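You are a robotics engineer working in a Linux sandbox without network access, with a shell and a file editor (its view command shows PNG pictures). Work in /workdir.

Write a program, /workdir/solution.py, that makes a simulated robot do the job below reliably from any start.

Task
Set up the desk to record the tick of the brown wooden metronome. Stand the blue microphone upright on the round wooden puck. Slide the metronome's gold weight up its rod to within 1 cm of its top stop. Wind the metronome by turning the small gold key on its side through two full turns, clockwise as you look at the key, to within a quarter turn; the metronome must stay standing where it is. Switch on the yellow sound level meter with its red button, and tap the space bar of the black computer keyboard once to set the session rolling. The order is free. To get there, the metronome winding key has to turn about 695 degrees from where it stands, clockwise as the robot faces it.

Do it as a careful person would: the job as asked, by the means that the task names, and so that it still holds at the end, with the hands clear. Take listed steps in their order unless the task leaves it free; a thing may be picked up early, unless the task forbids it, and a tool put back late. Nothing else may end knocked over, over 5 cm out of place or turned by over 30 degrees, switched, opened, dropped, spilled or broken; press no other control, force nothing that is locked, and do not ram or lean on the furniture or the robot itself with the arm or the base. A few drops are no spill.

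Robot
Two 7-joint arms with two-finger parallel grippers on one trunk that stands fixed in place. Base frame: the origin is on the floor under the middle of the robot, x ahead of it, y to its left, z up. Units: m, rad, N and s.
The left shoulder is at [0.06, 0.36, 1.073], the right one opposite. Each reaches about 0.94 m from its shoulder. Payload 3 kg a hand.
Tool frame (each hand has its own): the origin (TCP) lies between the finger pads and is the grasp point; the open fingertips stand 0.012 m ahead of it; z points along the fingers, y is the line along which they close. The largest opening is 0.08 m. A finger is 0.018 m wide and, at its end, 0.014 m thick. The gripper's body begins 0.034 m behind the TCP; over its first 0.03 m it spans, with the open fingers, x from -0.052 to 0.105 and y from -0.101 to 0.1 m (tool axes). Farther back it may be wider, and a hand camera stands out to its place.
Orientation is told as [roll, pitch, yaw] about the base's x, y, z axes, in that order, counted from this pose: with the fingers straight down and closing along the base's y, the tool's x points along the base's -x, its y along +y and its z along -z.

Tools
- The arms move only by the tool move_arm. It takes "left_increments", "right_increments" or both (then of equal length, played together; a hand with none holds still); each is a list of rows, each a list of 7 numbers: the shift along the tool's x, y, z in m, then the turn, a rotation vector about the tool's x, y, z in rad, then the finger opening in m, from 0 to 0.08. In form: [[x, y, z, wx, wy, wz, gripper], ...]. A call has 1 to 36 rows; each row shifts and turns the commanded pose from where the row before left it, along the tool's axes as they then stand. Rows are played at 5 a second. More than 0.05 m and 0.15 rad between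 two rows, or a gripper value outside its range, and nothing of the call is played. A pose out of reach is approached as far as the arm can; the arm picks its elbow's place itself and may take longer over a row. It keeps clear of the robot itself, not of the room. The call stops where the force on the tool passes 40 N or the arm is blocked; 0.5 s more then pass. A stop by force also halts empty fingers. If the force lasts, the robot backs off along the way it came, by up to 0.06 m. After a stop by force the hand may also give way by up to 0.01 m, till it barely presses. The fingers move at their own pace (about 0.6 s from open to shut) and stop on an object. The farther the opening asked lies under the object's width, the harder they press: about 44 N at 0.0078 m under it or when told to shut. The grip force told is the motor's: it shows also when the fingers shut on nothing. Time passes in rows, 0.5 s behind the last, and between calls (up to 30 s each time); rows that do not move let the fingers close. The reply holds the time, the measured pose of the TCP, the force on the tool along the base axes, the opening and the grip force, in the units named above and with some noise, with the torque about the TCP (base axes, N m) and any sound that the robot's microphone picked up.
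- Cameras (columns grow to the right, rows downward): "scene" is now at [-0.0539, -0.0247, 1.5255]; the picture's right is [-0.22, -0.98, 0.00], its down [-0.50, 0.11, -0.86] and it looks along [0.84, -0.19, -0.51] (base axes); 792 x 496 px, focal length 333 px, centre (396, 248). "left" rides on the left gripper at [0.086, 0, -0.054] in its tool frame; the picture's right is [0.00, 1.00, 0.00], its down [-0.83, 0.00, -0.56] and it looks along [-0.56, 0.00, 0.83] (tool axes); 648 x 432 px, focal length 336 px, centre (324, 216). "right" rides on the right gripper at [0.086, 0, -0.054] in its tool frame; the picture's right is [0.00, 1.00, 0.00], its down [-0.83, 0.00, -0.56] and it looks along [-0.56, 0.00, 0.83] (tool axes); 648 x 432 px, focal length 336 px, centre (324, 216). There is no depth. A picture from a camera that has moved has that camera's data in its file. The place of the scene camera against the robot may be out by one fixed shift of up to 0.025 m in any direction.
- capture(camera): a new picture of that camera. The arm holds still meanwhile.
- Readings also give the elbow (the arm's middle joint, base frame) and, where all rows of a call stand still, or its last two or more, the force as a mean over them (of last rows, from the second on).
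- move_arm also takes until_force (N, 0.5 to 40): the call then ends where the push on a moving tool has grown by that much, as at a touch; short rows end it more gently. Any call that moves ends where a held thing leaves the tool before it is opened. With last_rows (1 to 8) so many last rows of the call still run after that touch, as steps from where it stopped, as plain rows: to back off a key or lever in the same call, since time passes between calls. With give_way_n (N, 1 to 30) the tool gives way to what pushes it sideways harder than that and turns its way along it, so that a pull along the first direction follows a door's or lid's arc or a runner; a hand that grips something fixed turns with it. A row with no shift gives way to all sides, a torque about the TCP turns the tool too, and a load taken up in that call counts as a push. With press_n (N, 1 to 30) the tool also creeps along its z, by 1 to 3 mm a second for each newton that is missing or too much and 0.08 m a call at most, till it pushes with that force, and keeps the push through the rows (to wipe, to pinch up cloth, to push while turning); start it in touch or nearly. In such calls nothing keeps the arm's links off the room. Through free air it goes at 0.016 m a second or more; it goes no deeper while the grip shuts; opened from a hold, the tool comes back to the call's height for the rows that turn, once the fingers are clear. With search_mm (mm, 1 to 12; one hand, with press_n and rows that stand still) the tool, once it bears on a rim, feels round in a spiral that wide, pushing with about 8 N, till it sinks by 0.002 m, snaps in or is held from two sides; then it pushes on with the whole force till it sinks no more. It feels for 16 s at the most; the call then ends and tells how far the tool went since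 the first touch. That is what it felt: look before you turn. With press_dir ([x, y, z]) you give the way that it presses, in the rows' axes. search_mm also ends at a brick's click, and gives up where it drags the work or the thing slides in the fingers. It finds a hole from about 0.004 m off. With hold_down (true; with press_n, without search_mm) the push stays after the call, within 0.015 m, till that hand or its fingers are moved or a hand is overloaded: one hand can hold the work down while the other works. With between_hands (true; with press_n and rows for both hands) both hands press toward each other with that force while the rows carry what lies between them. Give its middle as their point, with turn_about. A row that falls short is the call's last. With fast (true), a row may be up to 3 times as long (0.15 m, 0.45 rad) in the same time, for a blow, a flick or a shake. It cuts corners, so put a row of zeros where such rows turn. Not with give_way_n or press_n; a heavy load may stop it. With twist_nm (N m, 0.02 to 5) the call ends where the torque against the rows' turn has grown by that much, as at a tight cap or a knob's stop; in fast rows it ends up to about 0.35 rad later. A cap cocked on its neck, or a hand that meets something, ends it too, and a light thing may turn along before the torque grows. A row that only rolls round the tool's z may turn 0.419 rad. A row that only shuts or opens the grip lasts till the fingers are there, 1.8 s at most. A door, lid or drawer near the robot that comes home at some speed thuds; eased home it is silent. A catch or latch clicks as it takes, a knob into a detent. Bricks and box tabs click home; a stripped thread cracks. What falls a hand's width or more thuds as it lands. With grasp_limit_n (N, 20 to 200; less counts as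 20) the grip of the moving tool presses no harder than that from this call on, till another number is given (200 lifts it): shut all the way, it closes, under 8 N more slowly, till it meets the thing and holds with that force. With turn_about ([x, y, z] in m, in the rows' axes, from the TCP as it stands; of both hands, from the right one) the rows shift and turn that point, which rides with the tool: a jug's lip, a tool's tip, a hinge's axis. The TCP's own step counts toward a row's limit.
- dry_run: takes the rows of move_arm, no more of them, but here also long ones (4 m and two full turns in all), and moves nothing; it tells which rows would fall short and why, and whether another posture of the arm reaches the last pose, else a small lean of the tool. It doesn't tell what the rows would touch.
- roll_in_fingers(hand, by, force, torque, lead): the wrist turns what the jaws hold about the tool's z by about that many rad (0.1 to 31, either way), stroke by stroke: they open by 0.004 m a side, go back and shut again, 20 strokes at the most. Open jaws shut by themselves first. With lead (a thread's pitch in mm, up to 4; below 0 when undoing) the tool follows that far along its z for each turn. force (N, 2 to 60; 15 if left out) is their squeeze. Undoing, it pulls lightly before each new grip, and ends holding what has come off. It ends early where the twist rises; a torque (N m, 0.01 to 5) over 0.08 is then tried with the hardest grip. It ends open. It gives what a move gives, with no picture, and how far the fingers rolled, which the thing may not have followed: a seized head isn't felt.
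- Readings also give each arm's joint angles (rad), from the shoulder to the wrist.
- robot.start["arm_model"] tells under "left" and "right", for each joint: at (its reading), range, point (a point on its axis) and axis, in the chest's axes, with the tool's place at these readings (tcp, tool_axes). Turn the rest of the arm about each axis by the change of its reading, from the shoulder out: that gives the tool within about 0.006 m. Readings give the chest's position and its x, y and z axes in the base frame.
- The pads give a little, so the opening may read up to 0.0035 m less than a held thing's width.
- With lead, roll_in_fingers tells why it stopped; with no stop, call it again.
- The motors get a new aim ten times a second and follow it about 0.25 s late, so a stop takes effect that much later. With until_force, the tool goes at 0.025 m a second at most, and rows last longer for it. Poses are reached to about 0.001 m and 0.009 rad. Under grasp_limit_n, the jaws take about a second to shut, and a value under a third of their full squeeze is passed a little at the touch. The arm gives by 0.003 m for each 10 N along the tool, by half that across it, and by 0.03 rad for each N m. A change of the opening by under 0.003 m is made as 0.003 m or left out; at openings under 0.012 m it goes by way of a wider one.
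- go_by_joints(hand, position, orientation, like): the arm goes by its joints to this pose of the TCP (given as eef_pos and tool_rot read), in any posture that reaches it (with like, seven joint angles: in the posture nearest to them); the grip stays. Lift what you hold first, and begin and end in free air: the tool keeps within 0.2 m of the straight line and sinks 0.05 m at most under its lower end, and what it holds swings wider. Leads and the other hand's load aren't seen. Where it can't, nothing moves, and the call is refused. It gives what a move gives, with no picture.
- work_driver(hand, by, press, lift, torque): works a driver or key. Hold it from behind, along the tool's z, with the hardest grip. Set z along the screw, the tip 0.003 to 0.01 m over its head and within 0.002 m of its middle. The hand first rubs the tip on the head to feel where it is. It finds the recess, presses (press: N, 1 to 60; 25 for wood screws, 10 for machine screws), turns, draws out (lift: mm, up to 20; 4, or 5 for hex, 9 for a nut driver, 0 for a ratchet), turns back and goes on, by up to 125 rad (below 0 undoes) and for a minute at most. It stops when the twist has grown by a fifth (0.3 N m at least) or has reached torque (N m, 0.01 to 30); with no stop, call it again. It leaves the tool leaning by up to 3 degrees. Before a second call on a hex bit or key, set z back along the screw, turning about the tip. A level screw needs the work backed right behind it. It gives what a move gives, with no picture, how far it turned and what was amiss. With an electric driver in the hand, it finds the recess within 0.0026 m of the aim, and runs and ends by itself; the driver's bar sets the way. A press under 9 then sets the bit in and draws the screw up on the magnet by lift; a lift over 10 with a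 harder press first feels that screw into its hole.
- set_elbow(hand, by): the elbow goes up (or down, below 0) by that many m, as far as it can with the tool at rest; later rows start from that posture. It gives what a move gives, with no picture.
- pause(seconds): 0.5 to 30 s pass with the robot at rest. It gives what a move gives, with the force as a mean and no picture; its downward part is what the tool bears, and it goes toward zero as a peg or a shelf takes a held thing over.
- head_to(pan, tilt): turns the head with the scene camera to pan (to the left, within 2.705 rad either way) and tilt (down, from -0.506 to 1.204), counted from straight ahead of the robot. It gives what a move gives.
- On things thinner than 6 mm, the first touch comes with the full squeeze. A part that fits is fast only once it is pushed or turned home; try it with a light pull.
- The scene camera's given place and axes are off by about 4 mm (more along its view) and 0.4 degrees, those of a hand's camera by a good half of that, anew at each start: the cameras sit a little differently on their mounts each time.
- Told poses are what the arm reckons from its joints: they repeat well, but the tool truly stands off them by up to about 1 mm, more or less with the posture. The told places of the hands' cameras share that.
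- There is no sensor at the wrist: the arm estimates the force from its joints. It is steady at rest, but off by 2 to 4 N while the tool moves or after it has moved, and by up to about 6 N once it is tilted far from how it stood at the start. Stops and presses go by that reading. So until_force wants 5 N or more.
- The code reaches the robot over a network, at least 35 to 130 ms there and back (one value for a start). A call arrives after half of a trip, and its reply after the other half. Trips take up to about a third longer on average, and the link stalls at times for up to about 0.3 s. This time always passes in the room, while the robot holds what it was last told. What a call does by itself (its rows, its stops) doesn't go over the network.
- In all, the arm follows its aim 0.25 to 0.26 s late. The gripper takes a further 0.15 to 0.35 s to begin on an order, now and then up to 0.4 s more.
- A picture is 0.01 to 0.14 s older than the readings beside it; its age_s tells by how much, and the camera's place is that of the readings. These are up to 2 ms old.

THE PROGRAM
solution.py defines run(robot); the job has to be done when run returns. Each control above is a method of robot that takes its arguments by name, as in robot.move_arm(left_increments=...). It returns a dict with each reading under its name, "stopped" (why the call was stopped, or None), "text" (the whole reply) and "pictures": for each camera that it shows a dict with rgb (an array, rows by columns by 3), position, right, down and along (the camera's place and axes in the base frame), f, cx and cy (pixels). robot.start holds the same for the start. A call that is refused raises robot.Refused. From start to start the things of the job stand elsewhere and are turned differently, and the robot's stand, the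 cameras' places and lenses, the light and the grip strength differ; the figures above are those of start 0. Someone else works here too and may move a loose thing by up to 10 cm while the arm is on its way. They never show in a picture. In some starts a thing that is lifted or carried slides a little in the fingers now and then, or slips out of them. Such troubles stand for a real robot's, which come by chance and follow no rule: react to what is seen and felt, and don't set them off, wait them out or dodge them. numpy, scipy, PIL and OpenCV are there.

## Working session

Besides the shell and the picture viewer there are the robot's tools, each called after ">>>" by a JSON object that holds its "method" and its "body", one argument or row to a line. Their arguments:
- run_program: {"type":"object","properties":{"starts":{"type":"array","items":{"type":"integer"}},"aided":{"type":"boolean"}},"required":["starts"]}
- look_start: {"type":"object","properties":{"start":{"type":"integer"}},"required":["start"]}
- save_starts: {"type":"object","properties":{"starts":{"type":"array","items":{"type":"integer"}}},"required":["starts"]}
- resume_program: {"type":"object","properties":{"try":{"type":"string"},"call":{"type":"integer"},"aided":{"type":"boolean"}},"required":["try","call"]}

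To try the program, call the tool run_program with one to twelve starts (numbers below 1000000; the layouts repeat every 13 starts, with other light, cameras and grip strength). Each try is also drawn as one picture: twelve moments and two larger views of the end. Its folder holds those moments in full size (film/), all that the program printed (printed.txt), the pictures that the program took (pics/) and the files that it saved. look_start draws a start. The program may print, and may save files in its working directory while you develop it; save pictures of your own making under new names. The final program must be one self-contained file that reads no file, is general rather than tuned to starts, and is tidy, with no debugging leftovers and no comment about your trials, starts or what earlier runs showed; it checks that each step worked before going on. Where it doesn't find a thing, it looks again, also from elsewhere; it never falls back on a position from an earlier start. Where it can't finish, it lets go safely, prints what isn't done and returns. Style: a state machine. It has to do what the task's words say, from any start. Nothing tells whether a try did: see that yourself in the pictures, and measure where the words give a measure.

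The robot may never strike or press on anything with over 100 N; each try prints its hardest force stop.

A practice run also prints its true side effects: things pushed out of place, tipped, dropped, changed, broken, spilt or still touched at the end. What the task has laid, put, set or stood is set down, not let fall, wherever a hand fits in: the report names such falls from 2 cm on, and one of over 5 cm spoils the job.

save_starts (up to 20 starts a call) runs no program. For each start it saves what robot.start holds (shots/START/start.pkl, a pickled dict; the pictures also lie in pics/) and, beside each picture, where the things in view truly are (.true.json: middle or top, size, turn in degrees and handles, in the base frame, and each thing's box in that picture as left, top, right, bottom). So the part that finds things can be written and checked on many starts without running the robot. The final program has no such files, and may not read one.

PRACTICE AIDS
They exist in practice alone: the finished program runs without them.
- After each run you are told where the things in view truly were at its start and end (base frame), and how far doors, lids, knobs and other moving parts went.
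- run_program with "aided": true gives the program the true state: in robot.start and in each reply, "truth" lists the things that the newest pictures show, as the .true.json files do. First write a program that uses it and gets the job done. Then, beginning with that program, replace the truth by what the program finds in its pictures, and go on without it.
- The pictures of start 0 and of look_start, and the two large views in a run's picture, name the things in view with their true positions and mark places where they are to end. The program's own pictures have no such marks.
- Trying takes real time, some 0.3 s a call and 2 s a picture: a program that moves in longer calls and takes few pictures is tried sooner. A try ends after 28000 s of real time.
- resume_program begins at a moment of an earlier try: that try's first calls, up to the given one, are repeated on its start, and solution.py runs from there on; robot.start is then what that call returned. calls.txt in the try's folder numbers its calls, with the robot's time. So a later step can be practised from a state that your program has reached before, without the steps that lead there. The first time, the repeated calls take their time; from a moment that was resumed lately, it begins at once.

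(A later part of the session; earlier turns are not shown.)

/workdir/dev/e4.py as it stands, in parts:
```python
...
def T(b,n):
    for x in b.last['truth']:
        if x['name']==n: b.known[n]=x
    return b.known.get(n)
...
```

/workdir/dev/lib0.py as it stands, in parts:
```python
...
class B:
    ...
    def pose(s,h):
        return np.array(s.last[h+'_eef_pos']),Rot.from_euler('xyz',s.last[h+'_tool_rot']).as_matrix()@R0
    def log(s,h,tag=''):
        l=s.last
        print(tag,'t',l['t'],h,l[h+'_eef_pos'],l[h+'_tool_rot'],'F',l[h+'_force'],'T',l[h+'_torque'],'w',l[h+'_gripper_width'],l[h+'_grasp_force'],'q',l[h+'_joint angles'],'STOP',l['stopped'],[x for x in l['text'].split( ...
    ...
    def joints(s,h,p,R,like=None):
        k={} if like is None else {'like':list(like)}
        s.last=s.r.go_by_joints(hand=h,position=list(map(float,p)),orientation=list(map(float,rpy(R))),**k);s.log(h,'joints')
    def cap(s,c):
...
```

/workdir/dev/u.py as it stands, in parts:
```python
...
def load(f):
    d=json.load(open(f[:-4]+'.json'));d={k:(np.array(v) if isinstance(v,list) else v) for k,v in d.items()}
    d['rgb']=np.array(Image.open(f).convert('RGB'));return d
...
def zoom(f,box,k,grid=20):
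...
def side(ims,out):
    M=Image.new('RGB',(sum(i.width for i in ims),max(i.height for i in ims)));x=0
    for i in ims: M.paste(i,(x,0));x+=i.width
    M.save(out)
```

View /workdir/v/a.png

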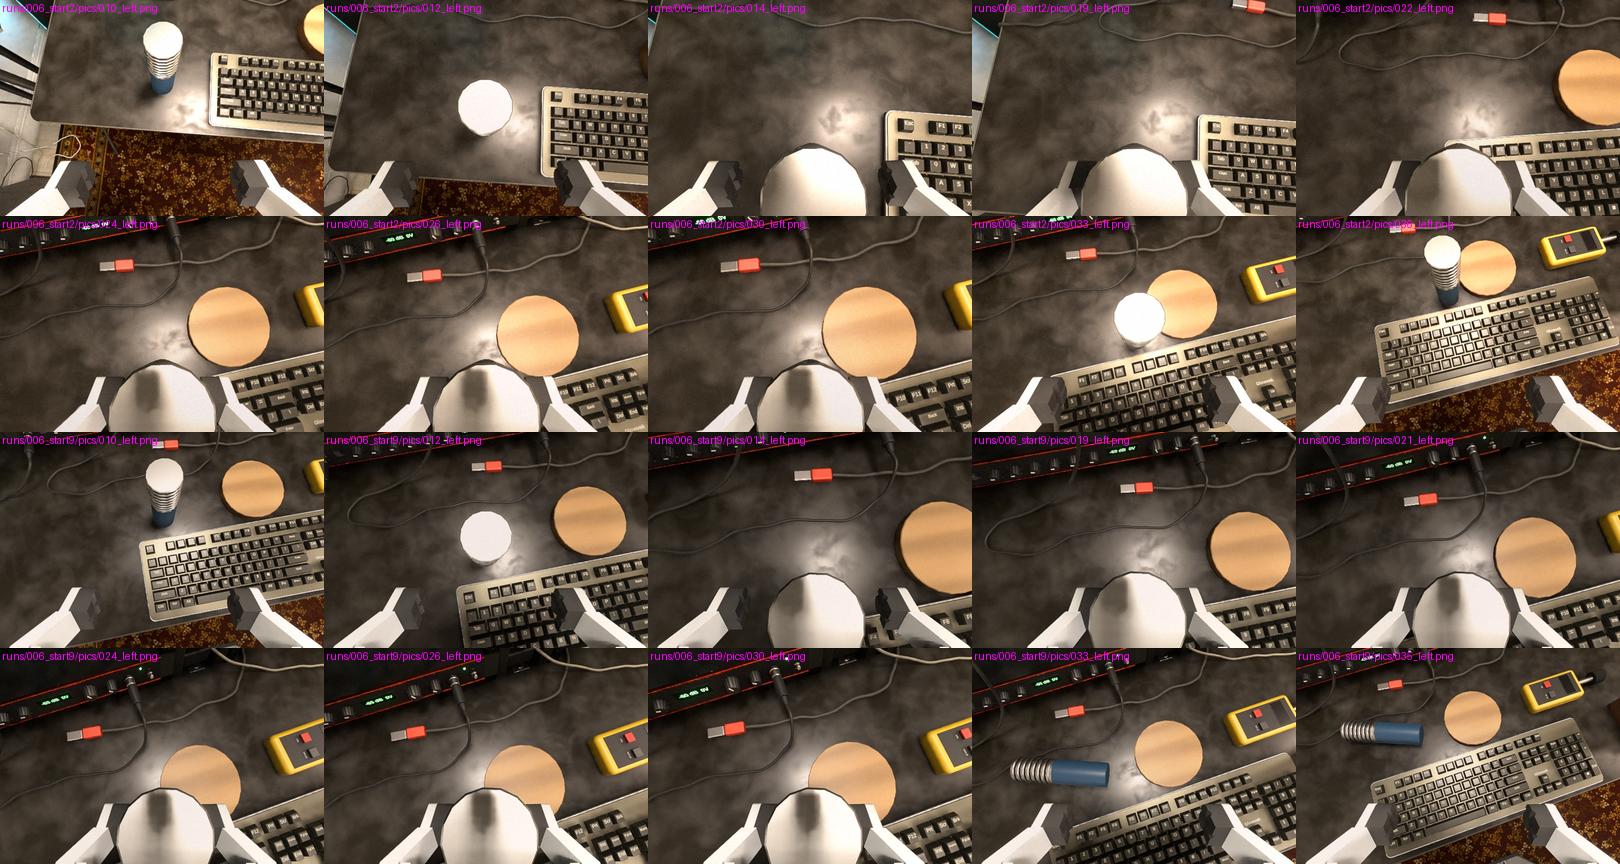

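```bash
cd /workdir; for s in 2 9; do echo == $s; grep -h "^go" runs/006_start$s/log.txt | sed -e 's/.* left \(\[[^]]*\]\).* q /\1 /' -e "s/STOP None//" -e 's/, /,/g' | tail -10 | head -8 | cut -c1-420; done; grep -h "0.936" runs/006_start7/log.txt | head -1; for s in 3 4 5 6 7 8 10 11; do grep -h "^lower" runs/006_start$s/log.txt | sed -e 's/.* left \(\[[^]]*\]\).* q \(\[[^]]*\]\).*/\1 \2/'; done
```

```text
== 2
[0.5996,0.2596,1.1005] [0.227,-0.225,-0.089,2.499,-0.565,0.201,-2.494]  []
[0.6104,0.3989,0.9809] [-0.614,0.133,0.442,2.201,-2.564,-0.052,-0.688]  []
[0.6896,0.4033,0.9463] [-0.428,0.387,0.251,1.96,-2.37,-0.035,-0.923]  []
[0.7402,0.4097,0.8913] [-0.372,0.609,0.209,1.763,-2.332,-0.003,-0.99]  []
[0.74,0.4085,0.9286] [-0.253,0.532,0.056,1.778,-2.192,-0.089,-1.065]  []
[0.7832,0.2999,0.9292] [0.229,0.681,-0.365,1.593,-1.902,-0.269,-1.161]  []
[0.8249,0.192,0.9288] [0.517,1.044,-0.75,1.066,-1.953,-0.567,-0.724]  []
[0.8349,0.1677,0.929] [0.325,1.124,-0.297,0.684,-2.716,-0.579,-0.206]  ['left hand out of reach,approached as far as the arm can: row 2 (row 2: joint 5,6 at its end (1 is at the shoulder); short by 0.008 m and 0.0 rad)']
== 9
[0.5999,0.2601,1.0989] [0.288,-0.225,-0.15,2.496,-0.595,0.215,-2.473]  []
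[0.6736,0.2368,0.9823] [0.037,0.298,0.016,1.998,-2.166,-0.113,-1.079]  []
[0.7497,0.2199,0.9458] [0.262,0.578,-0.251,1.695,-1.965,-0.225,-1.176]  []
[0.8009,0.2124,0.8904] [0.339,0.85,-0.387,1.415,-1.866,-0.309,-1.14]  []
[0.8001,0.2109,0.9298] [0.487,0.855,-0.607,1.365,-1.913,-0.429,-0.96]  []
[0.8067,0.1512,0.9296] [0.588,0.997,-0.731,1.15,-1.953,-0.536,-0.768]  []
[0.812,0.0923,0.9302] [0.396,1.115,-0.201,0.679,-2.855,-0.572,-0.133]  []
[0.8119,0.0923,0.9302] [0.396,1.115,-0.201,0.679,-2.854,-0.572,-0.133]  ['left hand out of reach,approached as far as the arm can: row 1 (row 1: joint 5,6 at its end (1 is at the shoulder); short by 0.017 m and 0.017 rad)']
   TRUE {'name': 'microphone input plug', 'centre': [0.936, 0.487, 0.806], 'yaw': -90.0, 'tilt': 90}
[0.8696, 0.0792, 0.9112] [-0.024, 1.044, 0.443, 1.237, -1.044, 0.208, -2.47]
[0.7704, 0.0797, 0.9102] [0.642, 0.915, -0.593, 1.302, -1.911, -0.429, -0.944]
[0.7832, 0.0315, 0.9112] [0.586, 1.114, -0.503, 0.813, -2.389, -0.552, -0.391]
[0.7698, 0.0799, 0.9117] [0.641, 0.904, -0.586, 1.318, -1.897, -0.419, -0.963]
[0.7701, 0.0797, 0.9107] [0.648, 0.922, -0.606, 1.292, -1.922, -0.44, -0.92]
[0.7702, 0.0798, 0.9121] [0.372, 0.696, 0.016, 1.829, 0.063, -0.168, -3.208]
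[0.7698, 0.0802, 0.9107] [0.646, 0.911, -0.599, 1.316, -1.885, -0.429, -0.97]
[0.862, 0.0225, 0.9104] [0.106, 1.07, 0.379, 1.168, -0.881, 0.216, -2.583]
```

```bash
cd /workdir
python3 - <<'E'
import numpy as np
L1,L2=np.hypot(.316,.0825),np.hypot(.384,.0825)
for z in (0.80,0.89,0.98):
  print('z',z)
  for r in (0.55,0.62,0.7,0.76,0.82,0.86,0.9,0.94):
    s=''
    for th in (0,10,20,30,40,50,60):
        t=np.radians(th);wr=r-.207*np.sin(t)-.088*np.cos(t);wz=z+.207*np.cos(t)-.088*np.sin(t)-1.073;d=np.hypot(wr,wz)
        if d>L1+L2: s+='     --    ';continue
        a=np.arccos((L2**2+d*d-L1**2)/(2*L2*d))-np.arctan2(wz,wr)+np.arctan2(.0825,.384)
        s+=' %.2f/%5.2f'%(d,np.pi/2-t-a)
    print(r,s)
E
python3 - <<'E'
import sys;sys.path.insert(0,'/workdir/dev')
from u import *
side([zoom('/workdir/shots/4/pics/000_right.png',(0,290,220,432),4,10),zoom('/workdir/runs/006_start9/pics/012_left.png',(440,290,648,432),4,10)],'/workdir/v/a.png')
E
```

```text
z 0.8
0.55  0.47/ 0.46 0.44/ 0.19 0.41/-0.09 0.40/-0.38 0.39/-0.66 0.39/-0.92 0.41/-1.17
0.62  0.54/ 0.58 0.50/ 0.31 0.48/ 0.04 0.46/-0.24 0.45/-0.51 0.45/-0.76 0.47/-1.00
0.7  0.62/ 0.76 0.58/ 0.48 0.56/ 0.20 0.54/-0.07 0.53/-0.33 0.53/-0.58 0.54/-0.81
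0.76  0.68/ 0.94 0.64/ 0.63 0.62/ 0.34 0.60/ 0.07 0.59/-0.19 0.58/-0.44 0.59/-0.66
0.82      --     0.70/ 0.87 0.68/ 0.53 0.65/ 0.24 0.64/-0.03 0.64/-0.27 0.65/-0.49
0.86      --         --     0.71/ 0.76 0.69/ 0.39 0.68/ 0.11 0.68/-0.14 0.68/-0.35
0.9      --         --         --         --         --     0.72/ 0.10     --    
0.94      --         --         --         --         --         --         --    
z 0.89
0.55  0.46/ 0.64 0.43/ 0.38 0.40/ 0.11 0.37/-0.17 0.36/-0.46 0.35/-0.75 0.36/-1.02
0.62  0.53/ 0.75 0.50/ 0.48 0.47/ 0.21 0.44/-0.07 0.43/-0.34 0.42/-0.62 0.43/-0.88
0.7  0.61/ 0.90 0.58/ 0.62 0.55/ 0.34 0.52/ 0.07 0.51/-0.20 0.50/-0.46 0.50/-0.71
0.76  0.67/ 1.07 0.64/ 0.76 0.61/ 0.47 0.58/ 0.19 0.57/-0.08 0.56/-0.34 0.56/-0.58
0.82      --     0.70/ 0.97 0.67/ 0.63 0.64/ 0.34 0.62/ 0.06 0.62/-0.19 0.62/-0.43
0.86      --         --     0.71/ 0.81 0.68/ 0.47 0.66/ 0.18 0.66/-0.08 0.66/-0.31
0.9      --         --         --         --     0.70/ 0.36 0.69/ 0.08 0.69/-0.15
0.94      --         --         --         --         --         --         --    
z 0.98
0.55  0.48/ 0.85 0.44/ 0.60 0.40/ 0.34 0.37/ 0.07 0.35/-0.22 0.34/-0.51 0.33/-0.81
0.62  0.54/ 0.93 0.51/ 0.67 0.47/ 0.41 0.44/ 0.14 0.42/-0.14 0.41/-0.42 0.40/-0.70
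0.7  0.62/ 1.07 0.59/ 0.79 0.55/ 0.52 0.52/ 0.24 0.50/-0.03 0.49/-0.30 0.48/-0.56
0.76  0.68/ 1.23 0.64/ 0.92 0.61/ 0.63 0.58/ 0.34 0.56/ 0.07 0.55/-0.20 0.54/-0.45
0.82      --     0.70/ 1.13 0.67/ 0.78 0.64/ 0.48 0.62/ 0.19 0.61/-0.07 0.60/-0.32
0.86      --         --     0.71/ 0.96 0.68/ 0.60 0.66/ 0.30 0.65/ 0.03 0.64/-0.22
0.9      --         --         --         --     0.70/ 0.46 0.69/ 0.17 0.68/-0.09
0.94      --         --         --         --         --         --         --    
```

View /workdir/v/a.png

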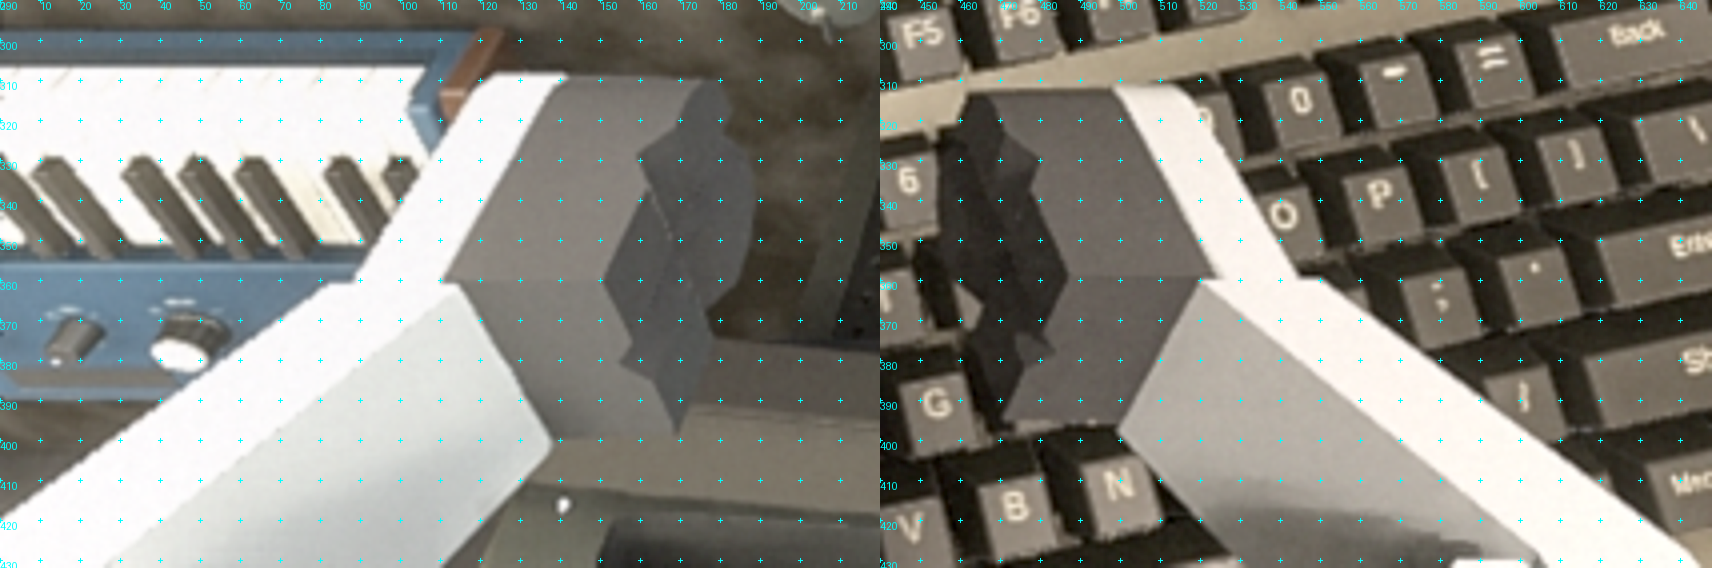

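>>> {"method": "save_starts", "body": {
  "starts": [13,14,15,16,17,18,19,20,21,22,23,24,25,26,27,28,29,30,31,32]
}}

```text
shots/13: start.pkl, pics/000_scene.true.json, pics/000_right.true.json, pics/000_left.true.json
shots/14: start.pkl, pics/000_scene.true.json, pics/000_right.true.json, pics/000_left.true.json
shots/15: start.pkl, pics/000_scene.true.json, pics/000_right.true.json, pics/000_left.true.json
shots/16: start.pkl, pics/000_scene.true.json, pics/000_right.true.json, pics/000_left.true.json
shots/17: start.pkl, pics/000_scene.true.json, pics/000_right.true.json, pics/000_left.true.json
shots/18: start.pkl, pics/000_scene.true.json, pics/000_right.true.json, pics/000_left.true.json
shots/19: start.pkl, pics/000_scene.true.json, pics/000_right.true.json, pics/000_left.true.json
shots/20: start.pkl, pics/000_scene.true.json, pics/000_right.true.json, pics/000_left.true.json
shots/21: start.pkl, pics/000_scene.true.json, pics/000_right.true.json, pics/000_left.true.json
shots/22: start.pkl, pics/000_scene.true.json, pics/000_right.true.json, pics/000_left.true.json
shots/23: start.pkl, pics/000_scene.true.json, pics/000_right.true.json, pics/000_left.true.json
shots/24: start.pkl, pics/000_scene.true.json, pics/000_right.true.json, pics/000_left.true.json
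shots/25: start.pkl, pics/000_scene.true.json, pics/000_right.true.json, pics/000_left.true.json
shots/26: start.pkl, pics/000_scene.true.json, pics/000_right.true.json, pics/000_left.true.json
shots/27: start.pkl, pics/000_scene.true.json, pics/000_right.true.json, pics/000_left.true.json
shots/28: start.pkl, pics/000_scene.true.json, pics/000_right.true.json, pics/000_left.true.json
shots/29: start.pkl, pics/000_scene.true.json, pics/000_right.true.json, pics/000_left.true.json
shots/30: start.pkl, pics/000_scene.true.json, pics/000_right.true.json, pics/000_left.true.json
shots/31: start.pkl, pics/000_scene.true.json, pics/000_right.true.json, pics/000_left.true.json
shots/32: start.pkl, pics/000_scene.true.json, pics/000_right.true.json, pics/000_left.true.json
```

```bash
cd /workdir
cat > dev/p1.py <<'E'
"""Set up the desk for recording the metronome.

The right hand switches on the level meter, raises the metronome's weight and
winds its key. The left hand stands the microphone on the puck and taps the
space bar. Things are found by colour in the hand cameras' pictures and then
measured by fitting their known shapes to the edges in those pictures.
"""
import warnings
from collections import namedtuple

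import cv2
import numpy as np
from scipy import ndimage
from scipy.optimize import least_squares, minimize
from scipy.spatial import ConvexHull
from scipy.spatial.transform import Rotation

# ------------------------------------------------------------------ geometry

X, Y, UP = np.eye(3)


def unit(v):
    return np.asarray(v, float) / np.linalg.norm(v)


def turn(axis, angle):
    return Rotation.from_rotvec(np.asarray(axis) * angle).as_matrix()


def frame(z, x):
    """Tool axes with the fingers along z and the camera on the side of x."""
    z = unit(z)
    x = unit(x - z * np.dot(x, z))
    return np.column_stack([x, np.cross(z, x), z])


def heading(angle):
    return np.array([np.cos(angle), np.sin(angle), 0.0])


def bearing(v):
    return float(np.arctan2(v[1], v[0]))


def wrap(angle, period=2 * np.pi):
    return (angle + period / 2) % period - period / 2


def span(a, b):
    """Horizontal distance between two points."""
    return float(np.hypot(a[0] - b[0], a[1] - b[1]))


def place(pose, points):
    """Points of a thing's own frame in the base frame; pose is x, y, z, yaw."""
    return np.asarray(points) @ turn(UP, pose[3]).T + pose[:3]


def box(xs, ys, zs):
    return np.array([[x, y, z] for z in zs for y in ys for x in xs], float)


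def disc(radius, z, corners=24):
    a = np.linspace(0, 2 * np.pi, corners, endpoint=False)
    return np.column_stack([radius * np.cos(a), radius * np.sin(a), np.full(corners, z)])


def drum(radius, low, high):
    return np.vstack([disc(radius, low), disc(radius, high)])


# -------------------------------------------------------------------- vision

# A convex piece of a thing: its corners, the colour direction in which it
# stands out from its surroundings (None: any), and the radius of its rounding.
Part = namedtuple("Part", "corners tint rounding", defaults=(None, 0.0))


class View:
    """A picture with its camera, corrected by the camera's mounting error."""

    def __init__(self, picture, mount=np.zeros(6), hidden=()):
        self.rgb = picture["rgb"].astype(np.float32)
        axes = np.column_stack([picture[k] for k in ("right", "down", "along")])
        self.eye = picture["position"] + axes @ mount[:3]
        self.axes = axes @ Rotation.from_rotvec(mount[3:]).as_matrix()
        self.f = picture["f"]
        self.centre = np.array([picture["cx"], picture["cy"]]) - 0.5
        self.size = self.rgb.shape[:2]
        self.free = ~self.cover(hidden)

    def depth(self, points):
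        return np.maximum((np.asarray(points) - self.eye) @ self.axes[:, 2], 0.005)

    def project(self, points):
        across = (np.asarray(points) - self.eye) @ self.axes[:, :2]
        return self.centre + self.f * across / self.depth(points)[..., None]

    def on_level(self, pixels, z):
        """Where the rays through these pixels meet the level z."""
        rays = (np.asarray(pixels) - self.centre) / self.f @ self.axes[:, :2].T + self.axes[:, 2]
        return self.eye + rays * ((z - self.eye[2]) / np.minimum(rays[..., 2:], -1e-3))

    def sees(self, pixels):
        u, v = np.moveaxis(np.round(pixels).astype(int), -1, 0)
        inside = (u > 1) & (v > 1) & (u < self.size[1] - 2) & (v < self.size[0] - 2)
        return inside & self.free[v * inside, u * inside]

    def read(self, pixels, image=None):
        """Values of the picture, or of an image of its size, at these pixels."""
        image = self.rgb if image is None else image.astype(np.float32)
        grid = np.asarray(pixels, np.float32).reshape(-1, pixels.shape[-2], 2)
        values = cv2.remap(image, grid, None, cv2.INTER_LINEAR, borderMode=cv2.BORDER_REPLICATE)
        return values.reshape(pixels.shape[:-1] + image.shape[2:])

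    def cover(self, parts):
        """The pixels that these parts cover."""
        mask = np.zeros(self.size, np.uint8)
        for part in parts:
            pixels = np.clip(self.project(part.corners), -2000, 2000)
            cv2.fillConvexPoly(mask, cv2.convexHull(np.int32(pixels * 16)), 1, shift=4)
        return mask > 0


def blocked(eye, points, part):
    """Which points lie behind or inside a part, seen from the eye."""
    planes = ConvexHull(part.corners, qhull_options="QJ").equations
    start = planes[:, :3] @ eye + planes[:, 3] - part.rounding
    slope = (points - eye) @ planes[:, :3].T + 1e-12
    cross = -start / slope
    enter = np.where(slope < 0, cross, 0.0).max(1)
    leave = np.where(slope > 0, cross, np.inf).min(1)
    return (enter < leave) & (enter < 0.99)


class Outline:
    """Points along the visible outlines of some parts, and the edges near them."""

    def __init__(self, view, parts, reach):
        self.view = view
        picks, offset = [], 0
        for part in parts:
            picks.append(self.trace(part, [other for other in parts if other is not part], offset))
            offset += len(part.corners)
        self.first, self.second, self.share, self.normals, self.tints, self.owner = (
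            np.concatenate(column) for column in zip(*picks))
        self.rounding = np.concatenate([np.full(len(p.corners), p.rounding) for p in parts])[self.first]
        self.found = np.zeros(len(self.first), bool)
        self.edges = np.zeros((len(self.first), 2))
        if len(self.first):
            self.search(self.pixels(parts), reach)

    def trace(self, part, others, offset):
        view = self.view
        pixels = view.project(part.corners)
        ring = cv2.convexHull(pixels.astype(np.float32), returnPoints=False)[:, 0]
        following = np.roll(ring, -1)
        sides = pixels[following] - pixels[ring]
        lengths = np.linalg.norm(sides, axis=1) + 1e-9
        ends = np.cumsum(lengths)
        stations = np.linspace(0, ends[-1], int(np.clip(ends[-1] / 3, 12, 240)), endpoint=False) + 0.1
        side = np.minimum(np.searchsorted(ends, stations), len(ring) - 1)
        share = 1 - (ends[side] - stations) / lengths[side]
        first, second = ring[side], following[side]
        points = part.corners[first] + (part.corners[second] - part.corners[first]) * share[:, None]
        normals = sides[side][:, ::-1] * [1, -1] / lengths[side, None]
        spots = view.project(points) + normals * (part.rounding * view.f / view.depth(points))[:, None]
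        keep = view.sees(spots)
        for other in others:
            if other.tint is not None and other.tint == part.tint:
                keep &= view.read((spots + 2 * normals)[None], view.cover([other]))[0] < 0.1
            else:
                keep &= ~blocked(view.eye, points, other)
        tints = np.tile(part.tint or (0.0, 0.0, 0.0), (keep.sum(), 1))
        return (first[keep] + offset, second[keep] + offset, share[keep], normals[keep], tints,
                np.full(keep.sum(), offset))

    def pixels(self, parts):
        corners = np.vstack([part.corners for part in parts])
        points = corners[self.first] + (corners[self.second] - corners[self.first]) * self.share[:, None]
        swell = self.rounding * self.view.f / self.view.depth(points)
        return self.view.project(points) + self.normals * swell[:, None]

    def search(self, spots, reach):
        """Find the best colour step across the outline within reach pixels."""
        steps = np.arange(-reach - 1.5, reach + 1.51, 0.5)
        grid = spots[:, None] + steps[:, None] * self.normals[:, None]
        along = (self.normals[:, ::-1] * [1, -1])[:, None]
        profile = sum(self.view.read(grid + k * along) for k in (-1.2, 0, 1.2)) / 3
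        fall = profile[:, :-4] - profile[:, 4:]
        steps = steps[2:-2]
        strength = np.where(self.tints.any(1)[:, None], np.einsum("nsc,nc->ns", fall, self.tints),
                            np.linalg.norm(fall, axis=2) / 2)
        before, here, after = strength[:, :-2], strength[:, 1:-1], strength[:, 2:]
        peaks = np.where((here >= before) & (here > after), here, 0.0)
        best = np.argmax(np.sqrt(np.maximum(peaks, 0)) * np.exp(-0.5 * (steps[1:-1] / reach) ** 2), axis=1)
        at = np.arange(len(best)), best
        self.found = peaks[at] > 4.0
        bend = np.minimum(before[at] - 2 * here[at] + after[at], -1e-6)
        shift = steps[1:-1][best] + 0.25 * np.clip((before[at] - after[at]) / bend, -1, 1)
        self.edges = spots + shift[:, None] * self.normals

    def misses(self, parts):
        """How far each outline point lies from its edge, in pixels."""
        return np.sum((self.pixels(parts) - self.edges) * self.normals, axis=1)

    def hits(self, parts):
        return self.found & (np.abs(self.misses(parts)) < 1.2)


def fit(views, shape, guess, spread, reaches=(8, 4, 2.5, 2)):
    """Fit shape(values) to the pictures' edges, starting from a guess that is good
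    to about spread. Gives the values and the share of the outline that matches."""
    guess, spread = np.asarray(guess, float), np.asarray(spread, float)
    scaled = np.zeros(len(guess))
    for reach in reaches:
        outlines = [Outline(view, shape(guess + scaled * spread), reach) for view in views]

        def errors(trial):
            parts = shape(guess + trial * spread)
            misses = np.concatenate([o.misses(parts)[o.found] for o in outlines])
            return np.concatenate([0.5 * misses / (1 + (4 * misses / reach) ** 2) ** 0.35, trial])

        scaled = least_squares(errors, scaled, max_nfev=12, ftol=1e-4).x
    values = guess + scaled * spread
    hits = np.concatenate([o.hits(shape(values)) for o in outlines])
    return values, float(hits.sum() / max(len(hits), 20))


def blobs(view, mask, least):
    """The connected patches of a mask that have at least so many pixels."""
    count, labels, stats, centres = cv2.connectedComponentsWithStats(np.uint8(mask & view.free))
    order = 1 + np.argsort(-stats[1:count, cv2.CC_STAT_AREA])
    return [(labels == k, centres[k]) for k in order[:10] if stats[k, cv2.CC_STAT_AREA] >= least]


def overlap(view, patch, parts):
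    drawn = view.cover(parts) & view.free
    return np.count_nonzero(drawn & patch) / max(np.count_nonzero(drawn | patch), 1)


def match(view, patch, shape, guesses, steps):
    """The values with which shape(values) covers a patch best, and how well."""
    guess = np.array(max(guesses, key=lambda g: overlap(view, patch, shape(np.array(g)))))
    if overlap(view, patch, shape(guess)) < 0.3:
        return guess, 0.0
    simplex = guess + np.vstack([np.zeros(len(steps)), np.diag(steps)])
    best = minimize(lambda values: -overlap(view, patch, shape(values)), guess, method="Nelder-Mead",
                    options={"initial_simplex": simplex, "xatol": 1e-3, "fatol": 2e-3, "maxfev": 120})
    return best.x, -best.fun


def colours(view, blur=1.0):
    """Hue in degrees, saturation (0 to 1) and value (0 to 255) of each pixel."""
    hue, saturation, value = cv2.split(cv2.cvtColor(cv2.GaussianBlur(view.rgb, (0, 0), blur), cv2.COLOR_RGB2HSV))
    return np.where(hue > 300, hue - 360, hue), saturation, value


def tidy(mask, close=3, drop=3):
    mask = cv2.morphologyEx(np.uint8(mask), cv2.MORPH_CLOSE, np.ones((close, close), np.uint8))
    return cv2.morphologyEx(mask, cv2.MORPH_OPEN, np.ones((drop, drop), np.uint8)) > 0


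E
cat > dev/cal1.py <<'E'
import sys;sys.path.insert(0,'/workdir/dev')
from p1 import *
import pickle,u
R0=np.diag([-1.,1,-1])
S=[pickle.load(open(f'/workdir/shots/{s}/start.pkl','rb')) for s in range(33)]
def tool(s,h): return np.array(s[h+'_eef_pos']),Rotation.from_euler('xyz',s[h+'_tool_rot']).as_matrix()@R0
rel=np.array([tool(s,h)[1].T@(s['pictures'][h]['position']-tool(s,h)[0]) for s in S for h in('left','right')]);print('cam in tool',rel.mean(0),rel.std(0))
s=S[4];p,R=tool(s,'right');pic=s['pictures']['right']
def bp(uv,x):
    r=R.T@u.ray(pic,uv);e=R.T@(pic['position']-p);q=e+r*(x-e[0])/r[0];return q
pts=[bp((124,308),.009),bp((141,308),.009),bp((110,360),.009),bp((88,360),.009),bp((83,360),.009),bp((114,360),.009),bp((138,402),-.009),bp((110,432),-.009),bp((0,418),.009)]
M=np.array([[q[0],-q[1]-0.04,q[2]] for q in pts]);print(M)
W=(.33,.33,.33)
def fingers(M,p,R,w):
    out=[]
    for sg in(1,-1):
        Q=(M+[0,w/2,0])*[1,sg,1]@R.T+p
        out+=[Part(Q[:4],W),Part(Q[4:],W)]
    return out
def calib(s,h,M):
    p,R=tool(s,h);v=View(s['pictures'][h]);w=s[h+'_gripper_width']
    P=fingers(M,p,R,w)
    def shape(m):
        A=v.axes@Rotation.from_rotvec(m[3:]).as_matrix();e=v.eye+v.axes@m[:3]
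        return [q._replace(corners=(q.corners-e)@A@v.axes.T+v.eye) for q in P]
    return fit([v],shape,np.zeros(6),[.002]*3+[.003]*3,(18,10,5,2.5,2))
for it in range(4):
    C=[(s,h,*calib(s,h,M)) for s in S for h in('left','right')]
    m=np.array([c[2] for c in C]);q=np.array([c[3] for c in C]);print('mean',m.mean(0)*1e3,'sd',m.std(0)*1e3,'q',q.min(),q.mean())
    mm=np.median(m,0) if it<1 else m.mean(0)
    O=[]
    for s,h,mt,_ in C:
        p,R=tool(s,h);w=s[h+'_gripper_width'];o=Outline(View(s['pictures'][h],mt),fingers(M,p,R,w),3);o.view=View(s['pictures'][h],mt-mm);O.append((o,p,R,w))
    def err(x):
        N=M.copy();N[:,1:]+=x.reshape(-1,2)*1e-3
        return np.concatenate([o.misses(fingers(N,p,R,w))[o.found] for o,p,R,w in O]+[x*0.5])
    M[:,1:]+=least_squares(err,np.zeros(18),loss='soft_l1',f_scale=0.5).x.reshape(-1,2)*1e-3
print(np.round(M,5).tolist());print(np.round(np.sort(q)[:8],2));print(m[:8]*1e3)
E
time python3 dev/cal1.py
```

```text
cam in tool [ 0.0855 -0.0001 -0.0538] [0.0005 0.0007 0.0003]
[[ 0.009   0.0172  0.0109]
 [ 0.009   0.0123  0.0109]
 [ 0.009   0.0126 -0.0054]
 [ 0.009   0.0181 -0.0054]
 [ 0.009   0.0193 -0.0054]
 [ 0.009   0.0116 -0.0054]
 [-0.009   0.0108 -0.0064]
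 [-0.009   0.0146 -0.014 ]
 [ 0.009   0.029  -0.0189]]
mean [-0.1896 -2.1966 -4.9029 -0.6725 -0.029   0.011 ] sd [1.5579 1.4604 2.7885 0.3858 0.563  1.0931] q 0.29856115107913667 0.6174116685614803
mean [ 0.0056 -0.3305 -1.5606 -0.0116 -0.098  -0.2409] sd [1.3909 1.5281 2.4457 0.7902 1.1888 2.0977] q 0.21666666666666667 0.3448469459538489
mean [-0.0363 -0.0344 -0.7113 -0.0022  0.0062 -0.12  ] sd [1.4216 1.5456 2.1956 0.6801 1.2344 2.1302] q 0.22413793103448276 0.34806171730535773
mean [-0.0519  0.0041 -0.3106  0.0139 -0.0142 -0.0975] sd [1.3742 1.5246 2.3532 0.7379 1.2889 2.1541] q 0.1890359168241966 0.3509413167361698
[[0.009, 0.01336, 0.0116], [0.009, 0.00826, 0.01163], [0.009, 0.00427, 0.23135], [0.009, 0.00451, 0.1741], [0.009, 0.01486, -0.00451], [0.009, 0.00749, -0.00464], [-0.009, 0.00741, -0.0047], [-0.009, 0.01147, -0.01266], [0.009, 0.02345, -0.01716]]
[0.19 0.22 0.23 0.23 0.23 0.24 0.25 0.25]
[[ 0.2061 -1.1142 -4.1692  1.0565 -0.7339 -0.925 ]
 [ 1.6279 -1.0599  1.9477 -0.7456 -0.8129 -0.4388]
 [-0.3445 -0.9632 -2.5463  1.2323  0.631  -0.2294]
 [-2.5067 -2.3825  0.3198 -0.0864 -2.0169 -3.3732]
 [-0.4978 -0.5213 -2.3359  0.6349 -1.0454 -1.4322]
 [-0.2374 -3.4176  0.6872  0.177   0.3546  0.4946]
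 [-0.3701  2.5741 -0.7177  0.142   0.6523  0.9104]
 [ 1.3806 -0.8659 -0.3504 -1.016  -0.1897  0.8196]]
real	0m29.114s
user	0m32.477s
sys	0m0.873s
```

```bash
cd /workdir; python3 - <<'E'
s=open('dev/cal1.py').read()
a=s.index("for it in range(4):")
s=s[:a]+'''
for it in range(5):
    C=[(s,h,*calib(s,h,M)) for s in S for h in('left','right')]
    m=np.array([c[2] for c in C]);q=np.array([c[3] for c in C]);print('mean',m.mean(0)*1e3,'sd',m.std(0)*1e3,'q',q.min(),q.mean())
    mm=m.mean(0)
    s=S[4];p,R=tool(s,'right');v0=View(s['pictures']['right']);v1=View(s['pictures']['right'],mm)
    uv=v1.project((M+[0,.04,0])@R.T+p)+0.5
    M=np.array([bp(a,x) for a,x in zip(uv,M[:,0])])-[0,.04,0]
    if it<1: continue
    O=[]
    for s,h,mt,_ in C:
        p,R=tool(s,h);w=s[h+'_gripper_width'];o=Outline(View(s['pictures'][h],mt),fingers(M,p,R,w),3);o.view=View(s['pictures'][h],mt-mm);O.append((o,p,R,w))
    def err(x):
        N=M.copy();N[:,1:]+=x.reshape(-1,2)*1e-3
        return np.concatenate([o.misses(fingers(N,p,R,w))[o.found] for o,p,R,w in O]+[x*4,(N[[2,3,5],2]-N[4,2])*1e5])
    M[:,1:]+=least_squares(err,np.zeros(18),loss='soft_l1',f_scale=0.5,bounds=(-.5,.5)).x.reshape(-1,2)*1e-3
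print(np.round(M,5).tolist());print(np.round(np.sort(q)[:8],2));print(m[:4]*1e3)
'''
open('dev/cal1.py','w').write(s)
E
python3 dev/cal1.py | tail -12
```

```text
 [ 0.009   0.029  -0.0189]]
mean [-0.1896 -2.1966 -4.9029 -0.6725 -0.029   0.011 ] sd [1.5579 1.4604 2.7885 0.3858 0.563  1.0931] q 0.29856115107913667 0.6174116685614803
mean [-0.0815 -0.5508 -1.8073 -0.8306 -0.0564 -0.0925] sd [1.4713 1.6268 2.7866 0.3495 0.5306 1.1893] q 0.38461538461538464 0.6917042464721304
mean [-0.1036 -0.0834 -0.0194 -0.6421 -0.2001 -0.3348] sd [1.4366 1.5958 2.7581 0.4357 0.8506 1.8204] q 0.27547169811320754 0.7306900822019625
mean [-0.1065 -0.0102  0.0234 -0.0982 -0.2188 -0.3623] sd [1.4363 1.5997 2.7744 0.4974 0.9785 2.0313] q 0.30111524163568776 0.7948523050536308
mean [-0.1266  0.005   0.0401 -0.0758 -0.2226 -0.3687] sd [1.425  1.6125 2.7752 0.5051 0.9927 2.0415] q 0.29259259259259257 0.8004326325951886
[[0.009, 0.01379, 0.00992], [0.009, 0.00874, 0.01047], [0.009, 0.00892, -0.00503], [0.009, 0.01393, -0.00503], [0.009, 0.01521, -0.00503], [0.009, 0.00771, -0.00502], [-0.009, 0.00759, -0.00514], [-0.009, 0.01137, -0.01253], [0.009, 0.02362, -0.01745]]
[0.29 0.47 0.48 0.64 0.65 0.72 0.75 0.75]
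[[ 0.4021 -1.537   4.3348  1.19    0.4662  1.1254]
 [ 1.5488 -0.957   1.6355 -0.562   0.2657 -0.3944]
 [-0.6166 -0.9746 -3.5748 -0.0347 -2.1277 -4.3012]
 [-2.5047 -2.2937 -0.0432  0.1809 -2.2109 -3.4998]]
```

```bash
cd /workdir; python3 - <<'E'
s=open('dev/p1.py').read()
s=s.replace('''    """Hue in degrees, saturation (0 to 1) and value (0 to 255) of each pixel."""
    hue, saturation, value = cv2.split(cv2.cvtColor(cv2.GaussianBlur(view.rgb, (0, 0), blur), cv2.COLOR_RGB2HSV))
''','''    """Hue in degrees, saturation (0 to 1) and value of each pixel, with the desk made grey."""
    rgb = cv2.GaussianBlur(view.rgb, (0, 0), blur)
    sample = rgb[::4, ::4][view.free[::4, ::4]]
    high, low = sample.max(1), sample.min(1)
    dull = sample[(high > 25) & (high < 190) & (low > 0.55 * high)]
    if len(dull) > 50:
        rgb = rgb / np.median(dull / dull.mean(1, keepdims=True), axis=0)
    hue, saturation, value = cv2.split(cv2.cvtColor(rgb, cv2.COLOR_RGB2HSV))
''')
open('dev/p1.py','w').write(s)
E
cat > dev/p2.py <<'E'
# ------------------------------------------------------------------- gripper

DOWN = frame(-UP, -X)
WIDE = 0.08
BRIGHT = (0.33, 0.33, 0.33)
# A finger in the tool frame, y counted from its pad: the two white faces that
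# the hand camera sees, and the room that the whole finger takes.
FINGER_FACES = (
    np.array([[0.009, 0.0138, 0.0101], [0.009, 0.0087, 0.0104], [0.009, 0.0089, -0.005],
              [0.009, 0.0139, -0.005]]),
    np.array([[0.009, 0.0152, -0.005], [0.009, 0.0077, -0.005], [-0.009, 0.0076, -0.0051],
              [-0.009, 0.0114, -0.0125], [0.009, 0.0236, -0.0175]]))
FINGER_ROOM = (
    box((-0.010, 0.010), (-0.002, 0.015), (-0.007, 0.012)),
    np.vstack([box((-0.010, 0.010), (0.006, 0.017), (-0.004,)), box((-0.012, 0.012), (0.018, 0.037), (-0.034,))]))


def finger_parts(pieces, tcp, axes, opening):
    return [Part(((piece + [0, opening / 2, 0]) * [1, side, 1]) @ axes.T + tcp, BRIGHT)
            for side in (1, -1) for piece in pieces]


def measure_mount(picture, tcp, axes, opening):
    """The hand camera's mounting error, from where it sees its own fingers."""
    view = View(picture)
    faces = finger_parts(FINGER_FACES, tcp, axes, opening)

    def shape(mount):
        seen_from = view.eye + view.axes @ mount[:3]
        back = view.axes @ Rotation.from_rotvec(mount[3:]).as_matrix() @ view.axes.T
        return [face._replace(corners=(face.corners - seen_from) @ back + view.eye) for face in faces]

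    spread = [0.002, 0.002, 0.003] + [0.003] * 3
    rough = [fit([view], shape, [0, down, along, 0, 0, 0], spread, (14, 8, 4, 2))
             for down, along in ((0, 0), (0, 0.005), (0, -0.005), (0.003, 0), (-0.003, 0))]
    return fit([view], shape, max(rough, key=lambda r: r[1])[0] * [1, 1, 1, 0, 0, 0], spread, (3, 2, 2))


E
cat > dev/data.py <<'E'
import sys;sys.path.insert(0,'/workdir/dev')
import pickle,json,glob,os,u,numpy as np
exec(''.join(open(f).read() for f in sorted(glob.glob('/workdir/dev/p[0-9].py'))))
CA=frame([-0.5624,0,0.8269],[0,1,0]);CAMP=np.array([0.0855,0,-0.0538])
def toolof(pic):
    R=np.c_[pic['right'],pic['down'],pic['along']]@CA.T
    return pic['position']-R@CAMP,R
MC='/workdir/dev/mounts.pkl';MOUNT=pickle.load(open(MC,'rb')) if os.path.exists(MC) else {}
def mount(s,h,d=None):
    if (s,h) not in MOUNT:
        if d is None:
            st=pickle.load(open(f'/workdir/shots/{s}/start.pkl','rb'))
            MOUNT[s,h]=measure_mount(st['pictures'][h],np.array(st[h+'_eef_pos']),Rotation.from_euler('xyz',st[h+'_tool_rot']).as_matrix()@DOWN,st[h+'_gripper_width'])
        else:
            pic=u.load(f'{d}/000_{h}.png');MOUNT[s,h]=measure_mount(pic,*toolof(pic),0.0799)
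        pickle.dump(MOUNT,open(MC,'wb'))
    return MOUNT[s,h]
def view(f,s,w=0.08,cal=True):
    pic=u.load(f);h='left' if 'left' in f else 'right'
    m=mount(s,h,None if os.path.exists(f'/workdir/shots/{s}') else os.path.dirname(f))[0]
    return View(pic,m*cal,finger_parts(FINGER_ROOM,*toolof(pic),w))
def shot(s,h,cal=True): return view(f'/workdir/shots/{s}/pics/000_{h}.png',s,cal=cal)
def truth(s):
    T={}
    for k in (s%13,s%13+13,s%13+26):
      for f in glob.glob(f'/workdir/shots/{k}/pics/*.true.json'):
        for t in json.load(open(f))['things']: T[t['name']]=t
    T['M']=np.array(T['metronome winding key']['pivot'])+[0.06,0,-0.03];T['M']=np.r_[T['M'],0]
    return T
def draw(v,parts,k=2,crop=None):
    im=cv2.resize(np.uint8(255*(v.rgb/255)**.8),None,fx=k,fy=k,interpolation=cv2.INTER_CUBIC)
    if parts:
        o=Outline(v,parts,2);px=o.pixels(parts)
        for p,h in zip(px,o.hits(parts)): cv2.circle(im,tuple(np.int32((p+.5)*k)),1,(0,255,0) if h else (255,0,255),-1)
        if crop and len(px):
            a=np.maximum(np.int32((px.min(0)-crop)*k),0);b=np.int32((px.max(0)+crop)*k);im=im[a[1]:b[1],a[0]:b[0]]
    return u.Image.fromarray(im)
def sheet(ims,cols,out='/workdir/v/a.png'):
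    w=max(i.width for i in ims);h=max(i.height for i in ims);M=u.Image.new('RGB',(w*cols,h*-(-len(ims)//cols)))
    for k,i in enumerate(ims): M.paste(i,(k%cols*w,k//cols*h))
    M.save(out)
E
cat > dev/t1.py <<'E'
from data import *
q=np.array([[mount(s,h)[1] for h in('left','right')] for s in range(33)]);print(np.sort(q.ravel())[:8],q.mean())
m=np.array([mount(s,h)[0] for s in range(33) for h in('left','right')]);print(m.mean(0)*1e3,m.std(0)*1e3)
st={k:[] for k in('brown','blue','puck','yellow','red','desk')}
for s in range(33):
    T=truth(s);M=T['M']
    for h in('left','right'):
        v=shot(s,h);H=np.dstack(colours(v))
        b=np.array(T['level meter power button']['handles'][0]);mc=np.array(T['ribbon microphone']['centre']);pc=np.array(T['record rest puck']['centre'])
        reg={'puck':disc(.05,.01)+pc,'blue':drum(.015,-.07,-.015)+mc,'red':box((-.003,.003),(-.003,.003),(0,))+b,'desk':box((-.07,.15),(-.2,-.1),(0,))+M[:3],'yellow':box((-.041,-.039),(-.06,.03),(-.022,-.012))+b,
         'brown':np.vstack([box((-.045,.045),(-.03,.03),(.05,)),box((-.012,.012),(.012,.035),(.195,))])+M[:3]}
        for k,c in reg.items():
            if not v.sees(v.project(c)).all(): continue
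            x=H[v.cover([Part(c)])]
            if len(x)>3: st[k].append(np.percentile(x,[10,50,90],axis=0))
for k,x in st.items():
    x=np.array(x);print(k,len(x),'p10 min',x[:,0].min(0),'med range',x[:,1].min(0),x[:,1].max(0),'p90 max',x[:,2].max(0))
E
cd dev; time python3 t1.py
```

```text
[0.4769 0.6232 0.6308 0.7311 0.7433 0.7482 0.7537 0.7586] 0.8231650089947267
[-0.0647  0.0254  0.1687  0.0929 -0.1176 -0.2633] [1.5402 1.6363 3.0237 0.3396 0.8982 2.1192]
brown 32 p10 min [-19.1116   0.0776  52.5731] med range [18.1403  0.3628 66.2917] [ 22.9088   0.4884 134.8789] p90 max [ 24.5423   0.5207 219.8001]
blue 30 p10 min [213.3743   0.0766  44.8431] med range [214.237    0.4577  64.8759] [216.1356   0.6033 181.2367] p90 max [230.5605   0.623  236.7902]
puck 54 p10 min [ 31.3893   0.0232 167.0351] med range [ 33.9232   0.0641 185.9237] [220.1908   0.3624 288.0683] p90 max [231.9331   0.3979 298.7075]
yellow 61 p10 min [20.8337  0.0491 78.1912] med range [ 45.2475   0.1398 106.3067] [159.9365   0.8526 248.5961] p90 max [217.9543   0.906  279.8369]
red 58 p10 min [-37.9194   0.1155 128.5671] med range [-27.6772   0.1857 175.1717] [ 34.9443   0.6278 240.5519] p90 max [257.2004   0.6538 243.7179]
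desk 33 p10 min [-24.5461   0.0075  45.3084] med range [35.0219  0.0247 55.2575] [226.8343   0.0818 103.5858] p90 max [270.7569   0.1887 143.2436]
real	0m18.500s
user	0m17.864s
sys	0m0.362s
```

```bash
cd /workdir/dev; cat > t2.py <<'E'
from data import *
L={'puck':[],'yellow':[],'red':[]}
for s in range(33):
    T=truth(s)
    for h in('left','right'):
        v=shot(s,h);H=np.dstack(colours(v))
        b=np.array(T['level meter power button']['handles'][0]);pc=np.array(T['record rest puck']['centre'])
        reg={'puck':disc(.05,.01)+pc,'red':box((-.003,.003),(-.003,.003),(0,))+b,'yellow':box((-.041,-.039),(-.06,.03),(-.022,-.012))+b}
        for k,c in reg.items():
            if not v.sees(v.project(c)).all(): continue
            m=v.cover([Part(c)]);x=np.median(H[m],0);L[k].append((x[1],s,h,x,np.median(v.rgb[m],0),v.project(c).mean(0)))
ims=[]
for k,x in L.items():
    x.sort(key=lambda a:a[0])
    for a in x[:5]:
        print(k,a[1],a[2],a[3].round(2),a[4]);c=np.int32(a[5]);ims.append(u.Image.open(f'../shots/{a[1]}/pics/000_{a[2]}.png').crop((c[0]-75,c[1]-50,c[0]+75,c[1]+50)).resize((300,200)))
sheet(ims,5)
E
python3 t2.py
```

```text
puck 18 left [ 98.52   0.06 245.33] [253. 252. 212.]
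puck 32 left [220.19   0.07 234.38] [237. 235. 213.]
puck 19 right [ 92.63   0.08 233.5 ] [251. 241. 182.]
puck 4 left [200.87   0.09 251.29] [255. 255. 218.]
puck 6 left [131.25   0.09 246.99] [255. 250. 203.]
yellow 21 left [ 88.25   0.14 244.37] [255. 254. 200.]
yellow 23 left [159.94   0.14 248.6 ] [255.  255.  225.5]
yellow 17 left [ 81.18   0.17 244.57] [255. 255. 180.]
yellow 31 right [ 71.64   0.2  227.66] [243. 244. 160.]
yellow 11 left [ 79.79   0.23 228.52] [255. 242. 156.]
red 21 right [-24.29   0.19 221.68] [255. 186. 167.]
red 10 right [-21.02   0.21 226.65] [254.5 186.  176. ]
red 19 left [ -9.25   0.21 224.35] [253.5 183.  162. ]
red 7 right [ -5.16   0.22 200.66] [254. 155. 128.]
red 14 right [-27.68   0.25 209.16] [255. 170. 154.]
```

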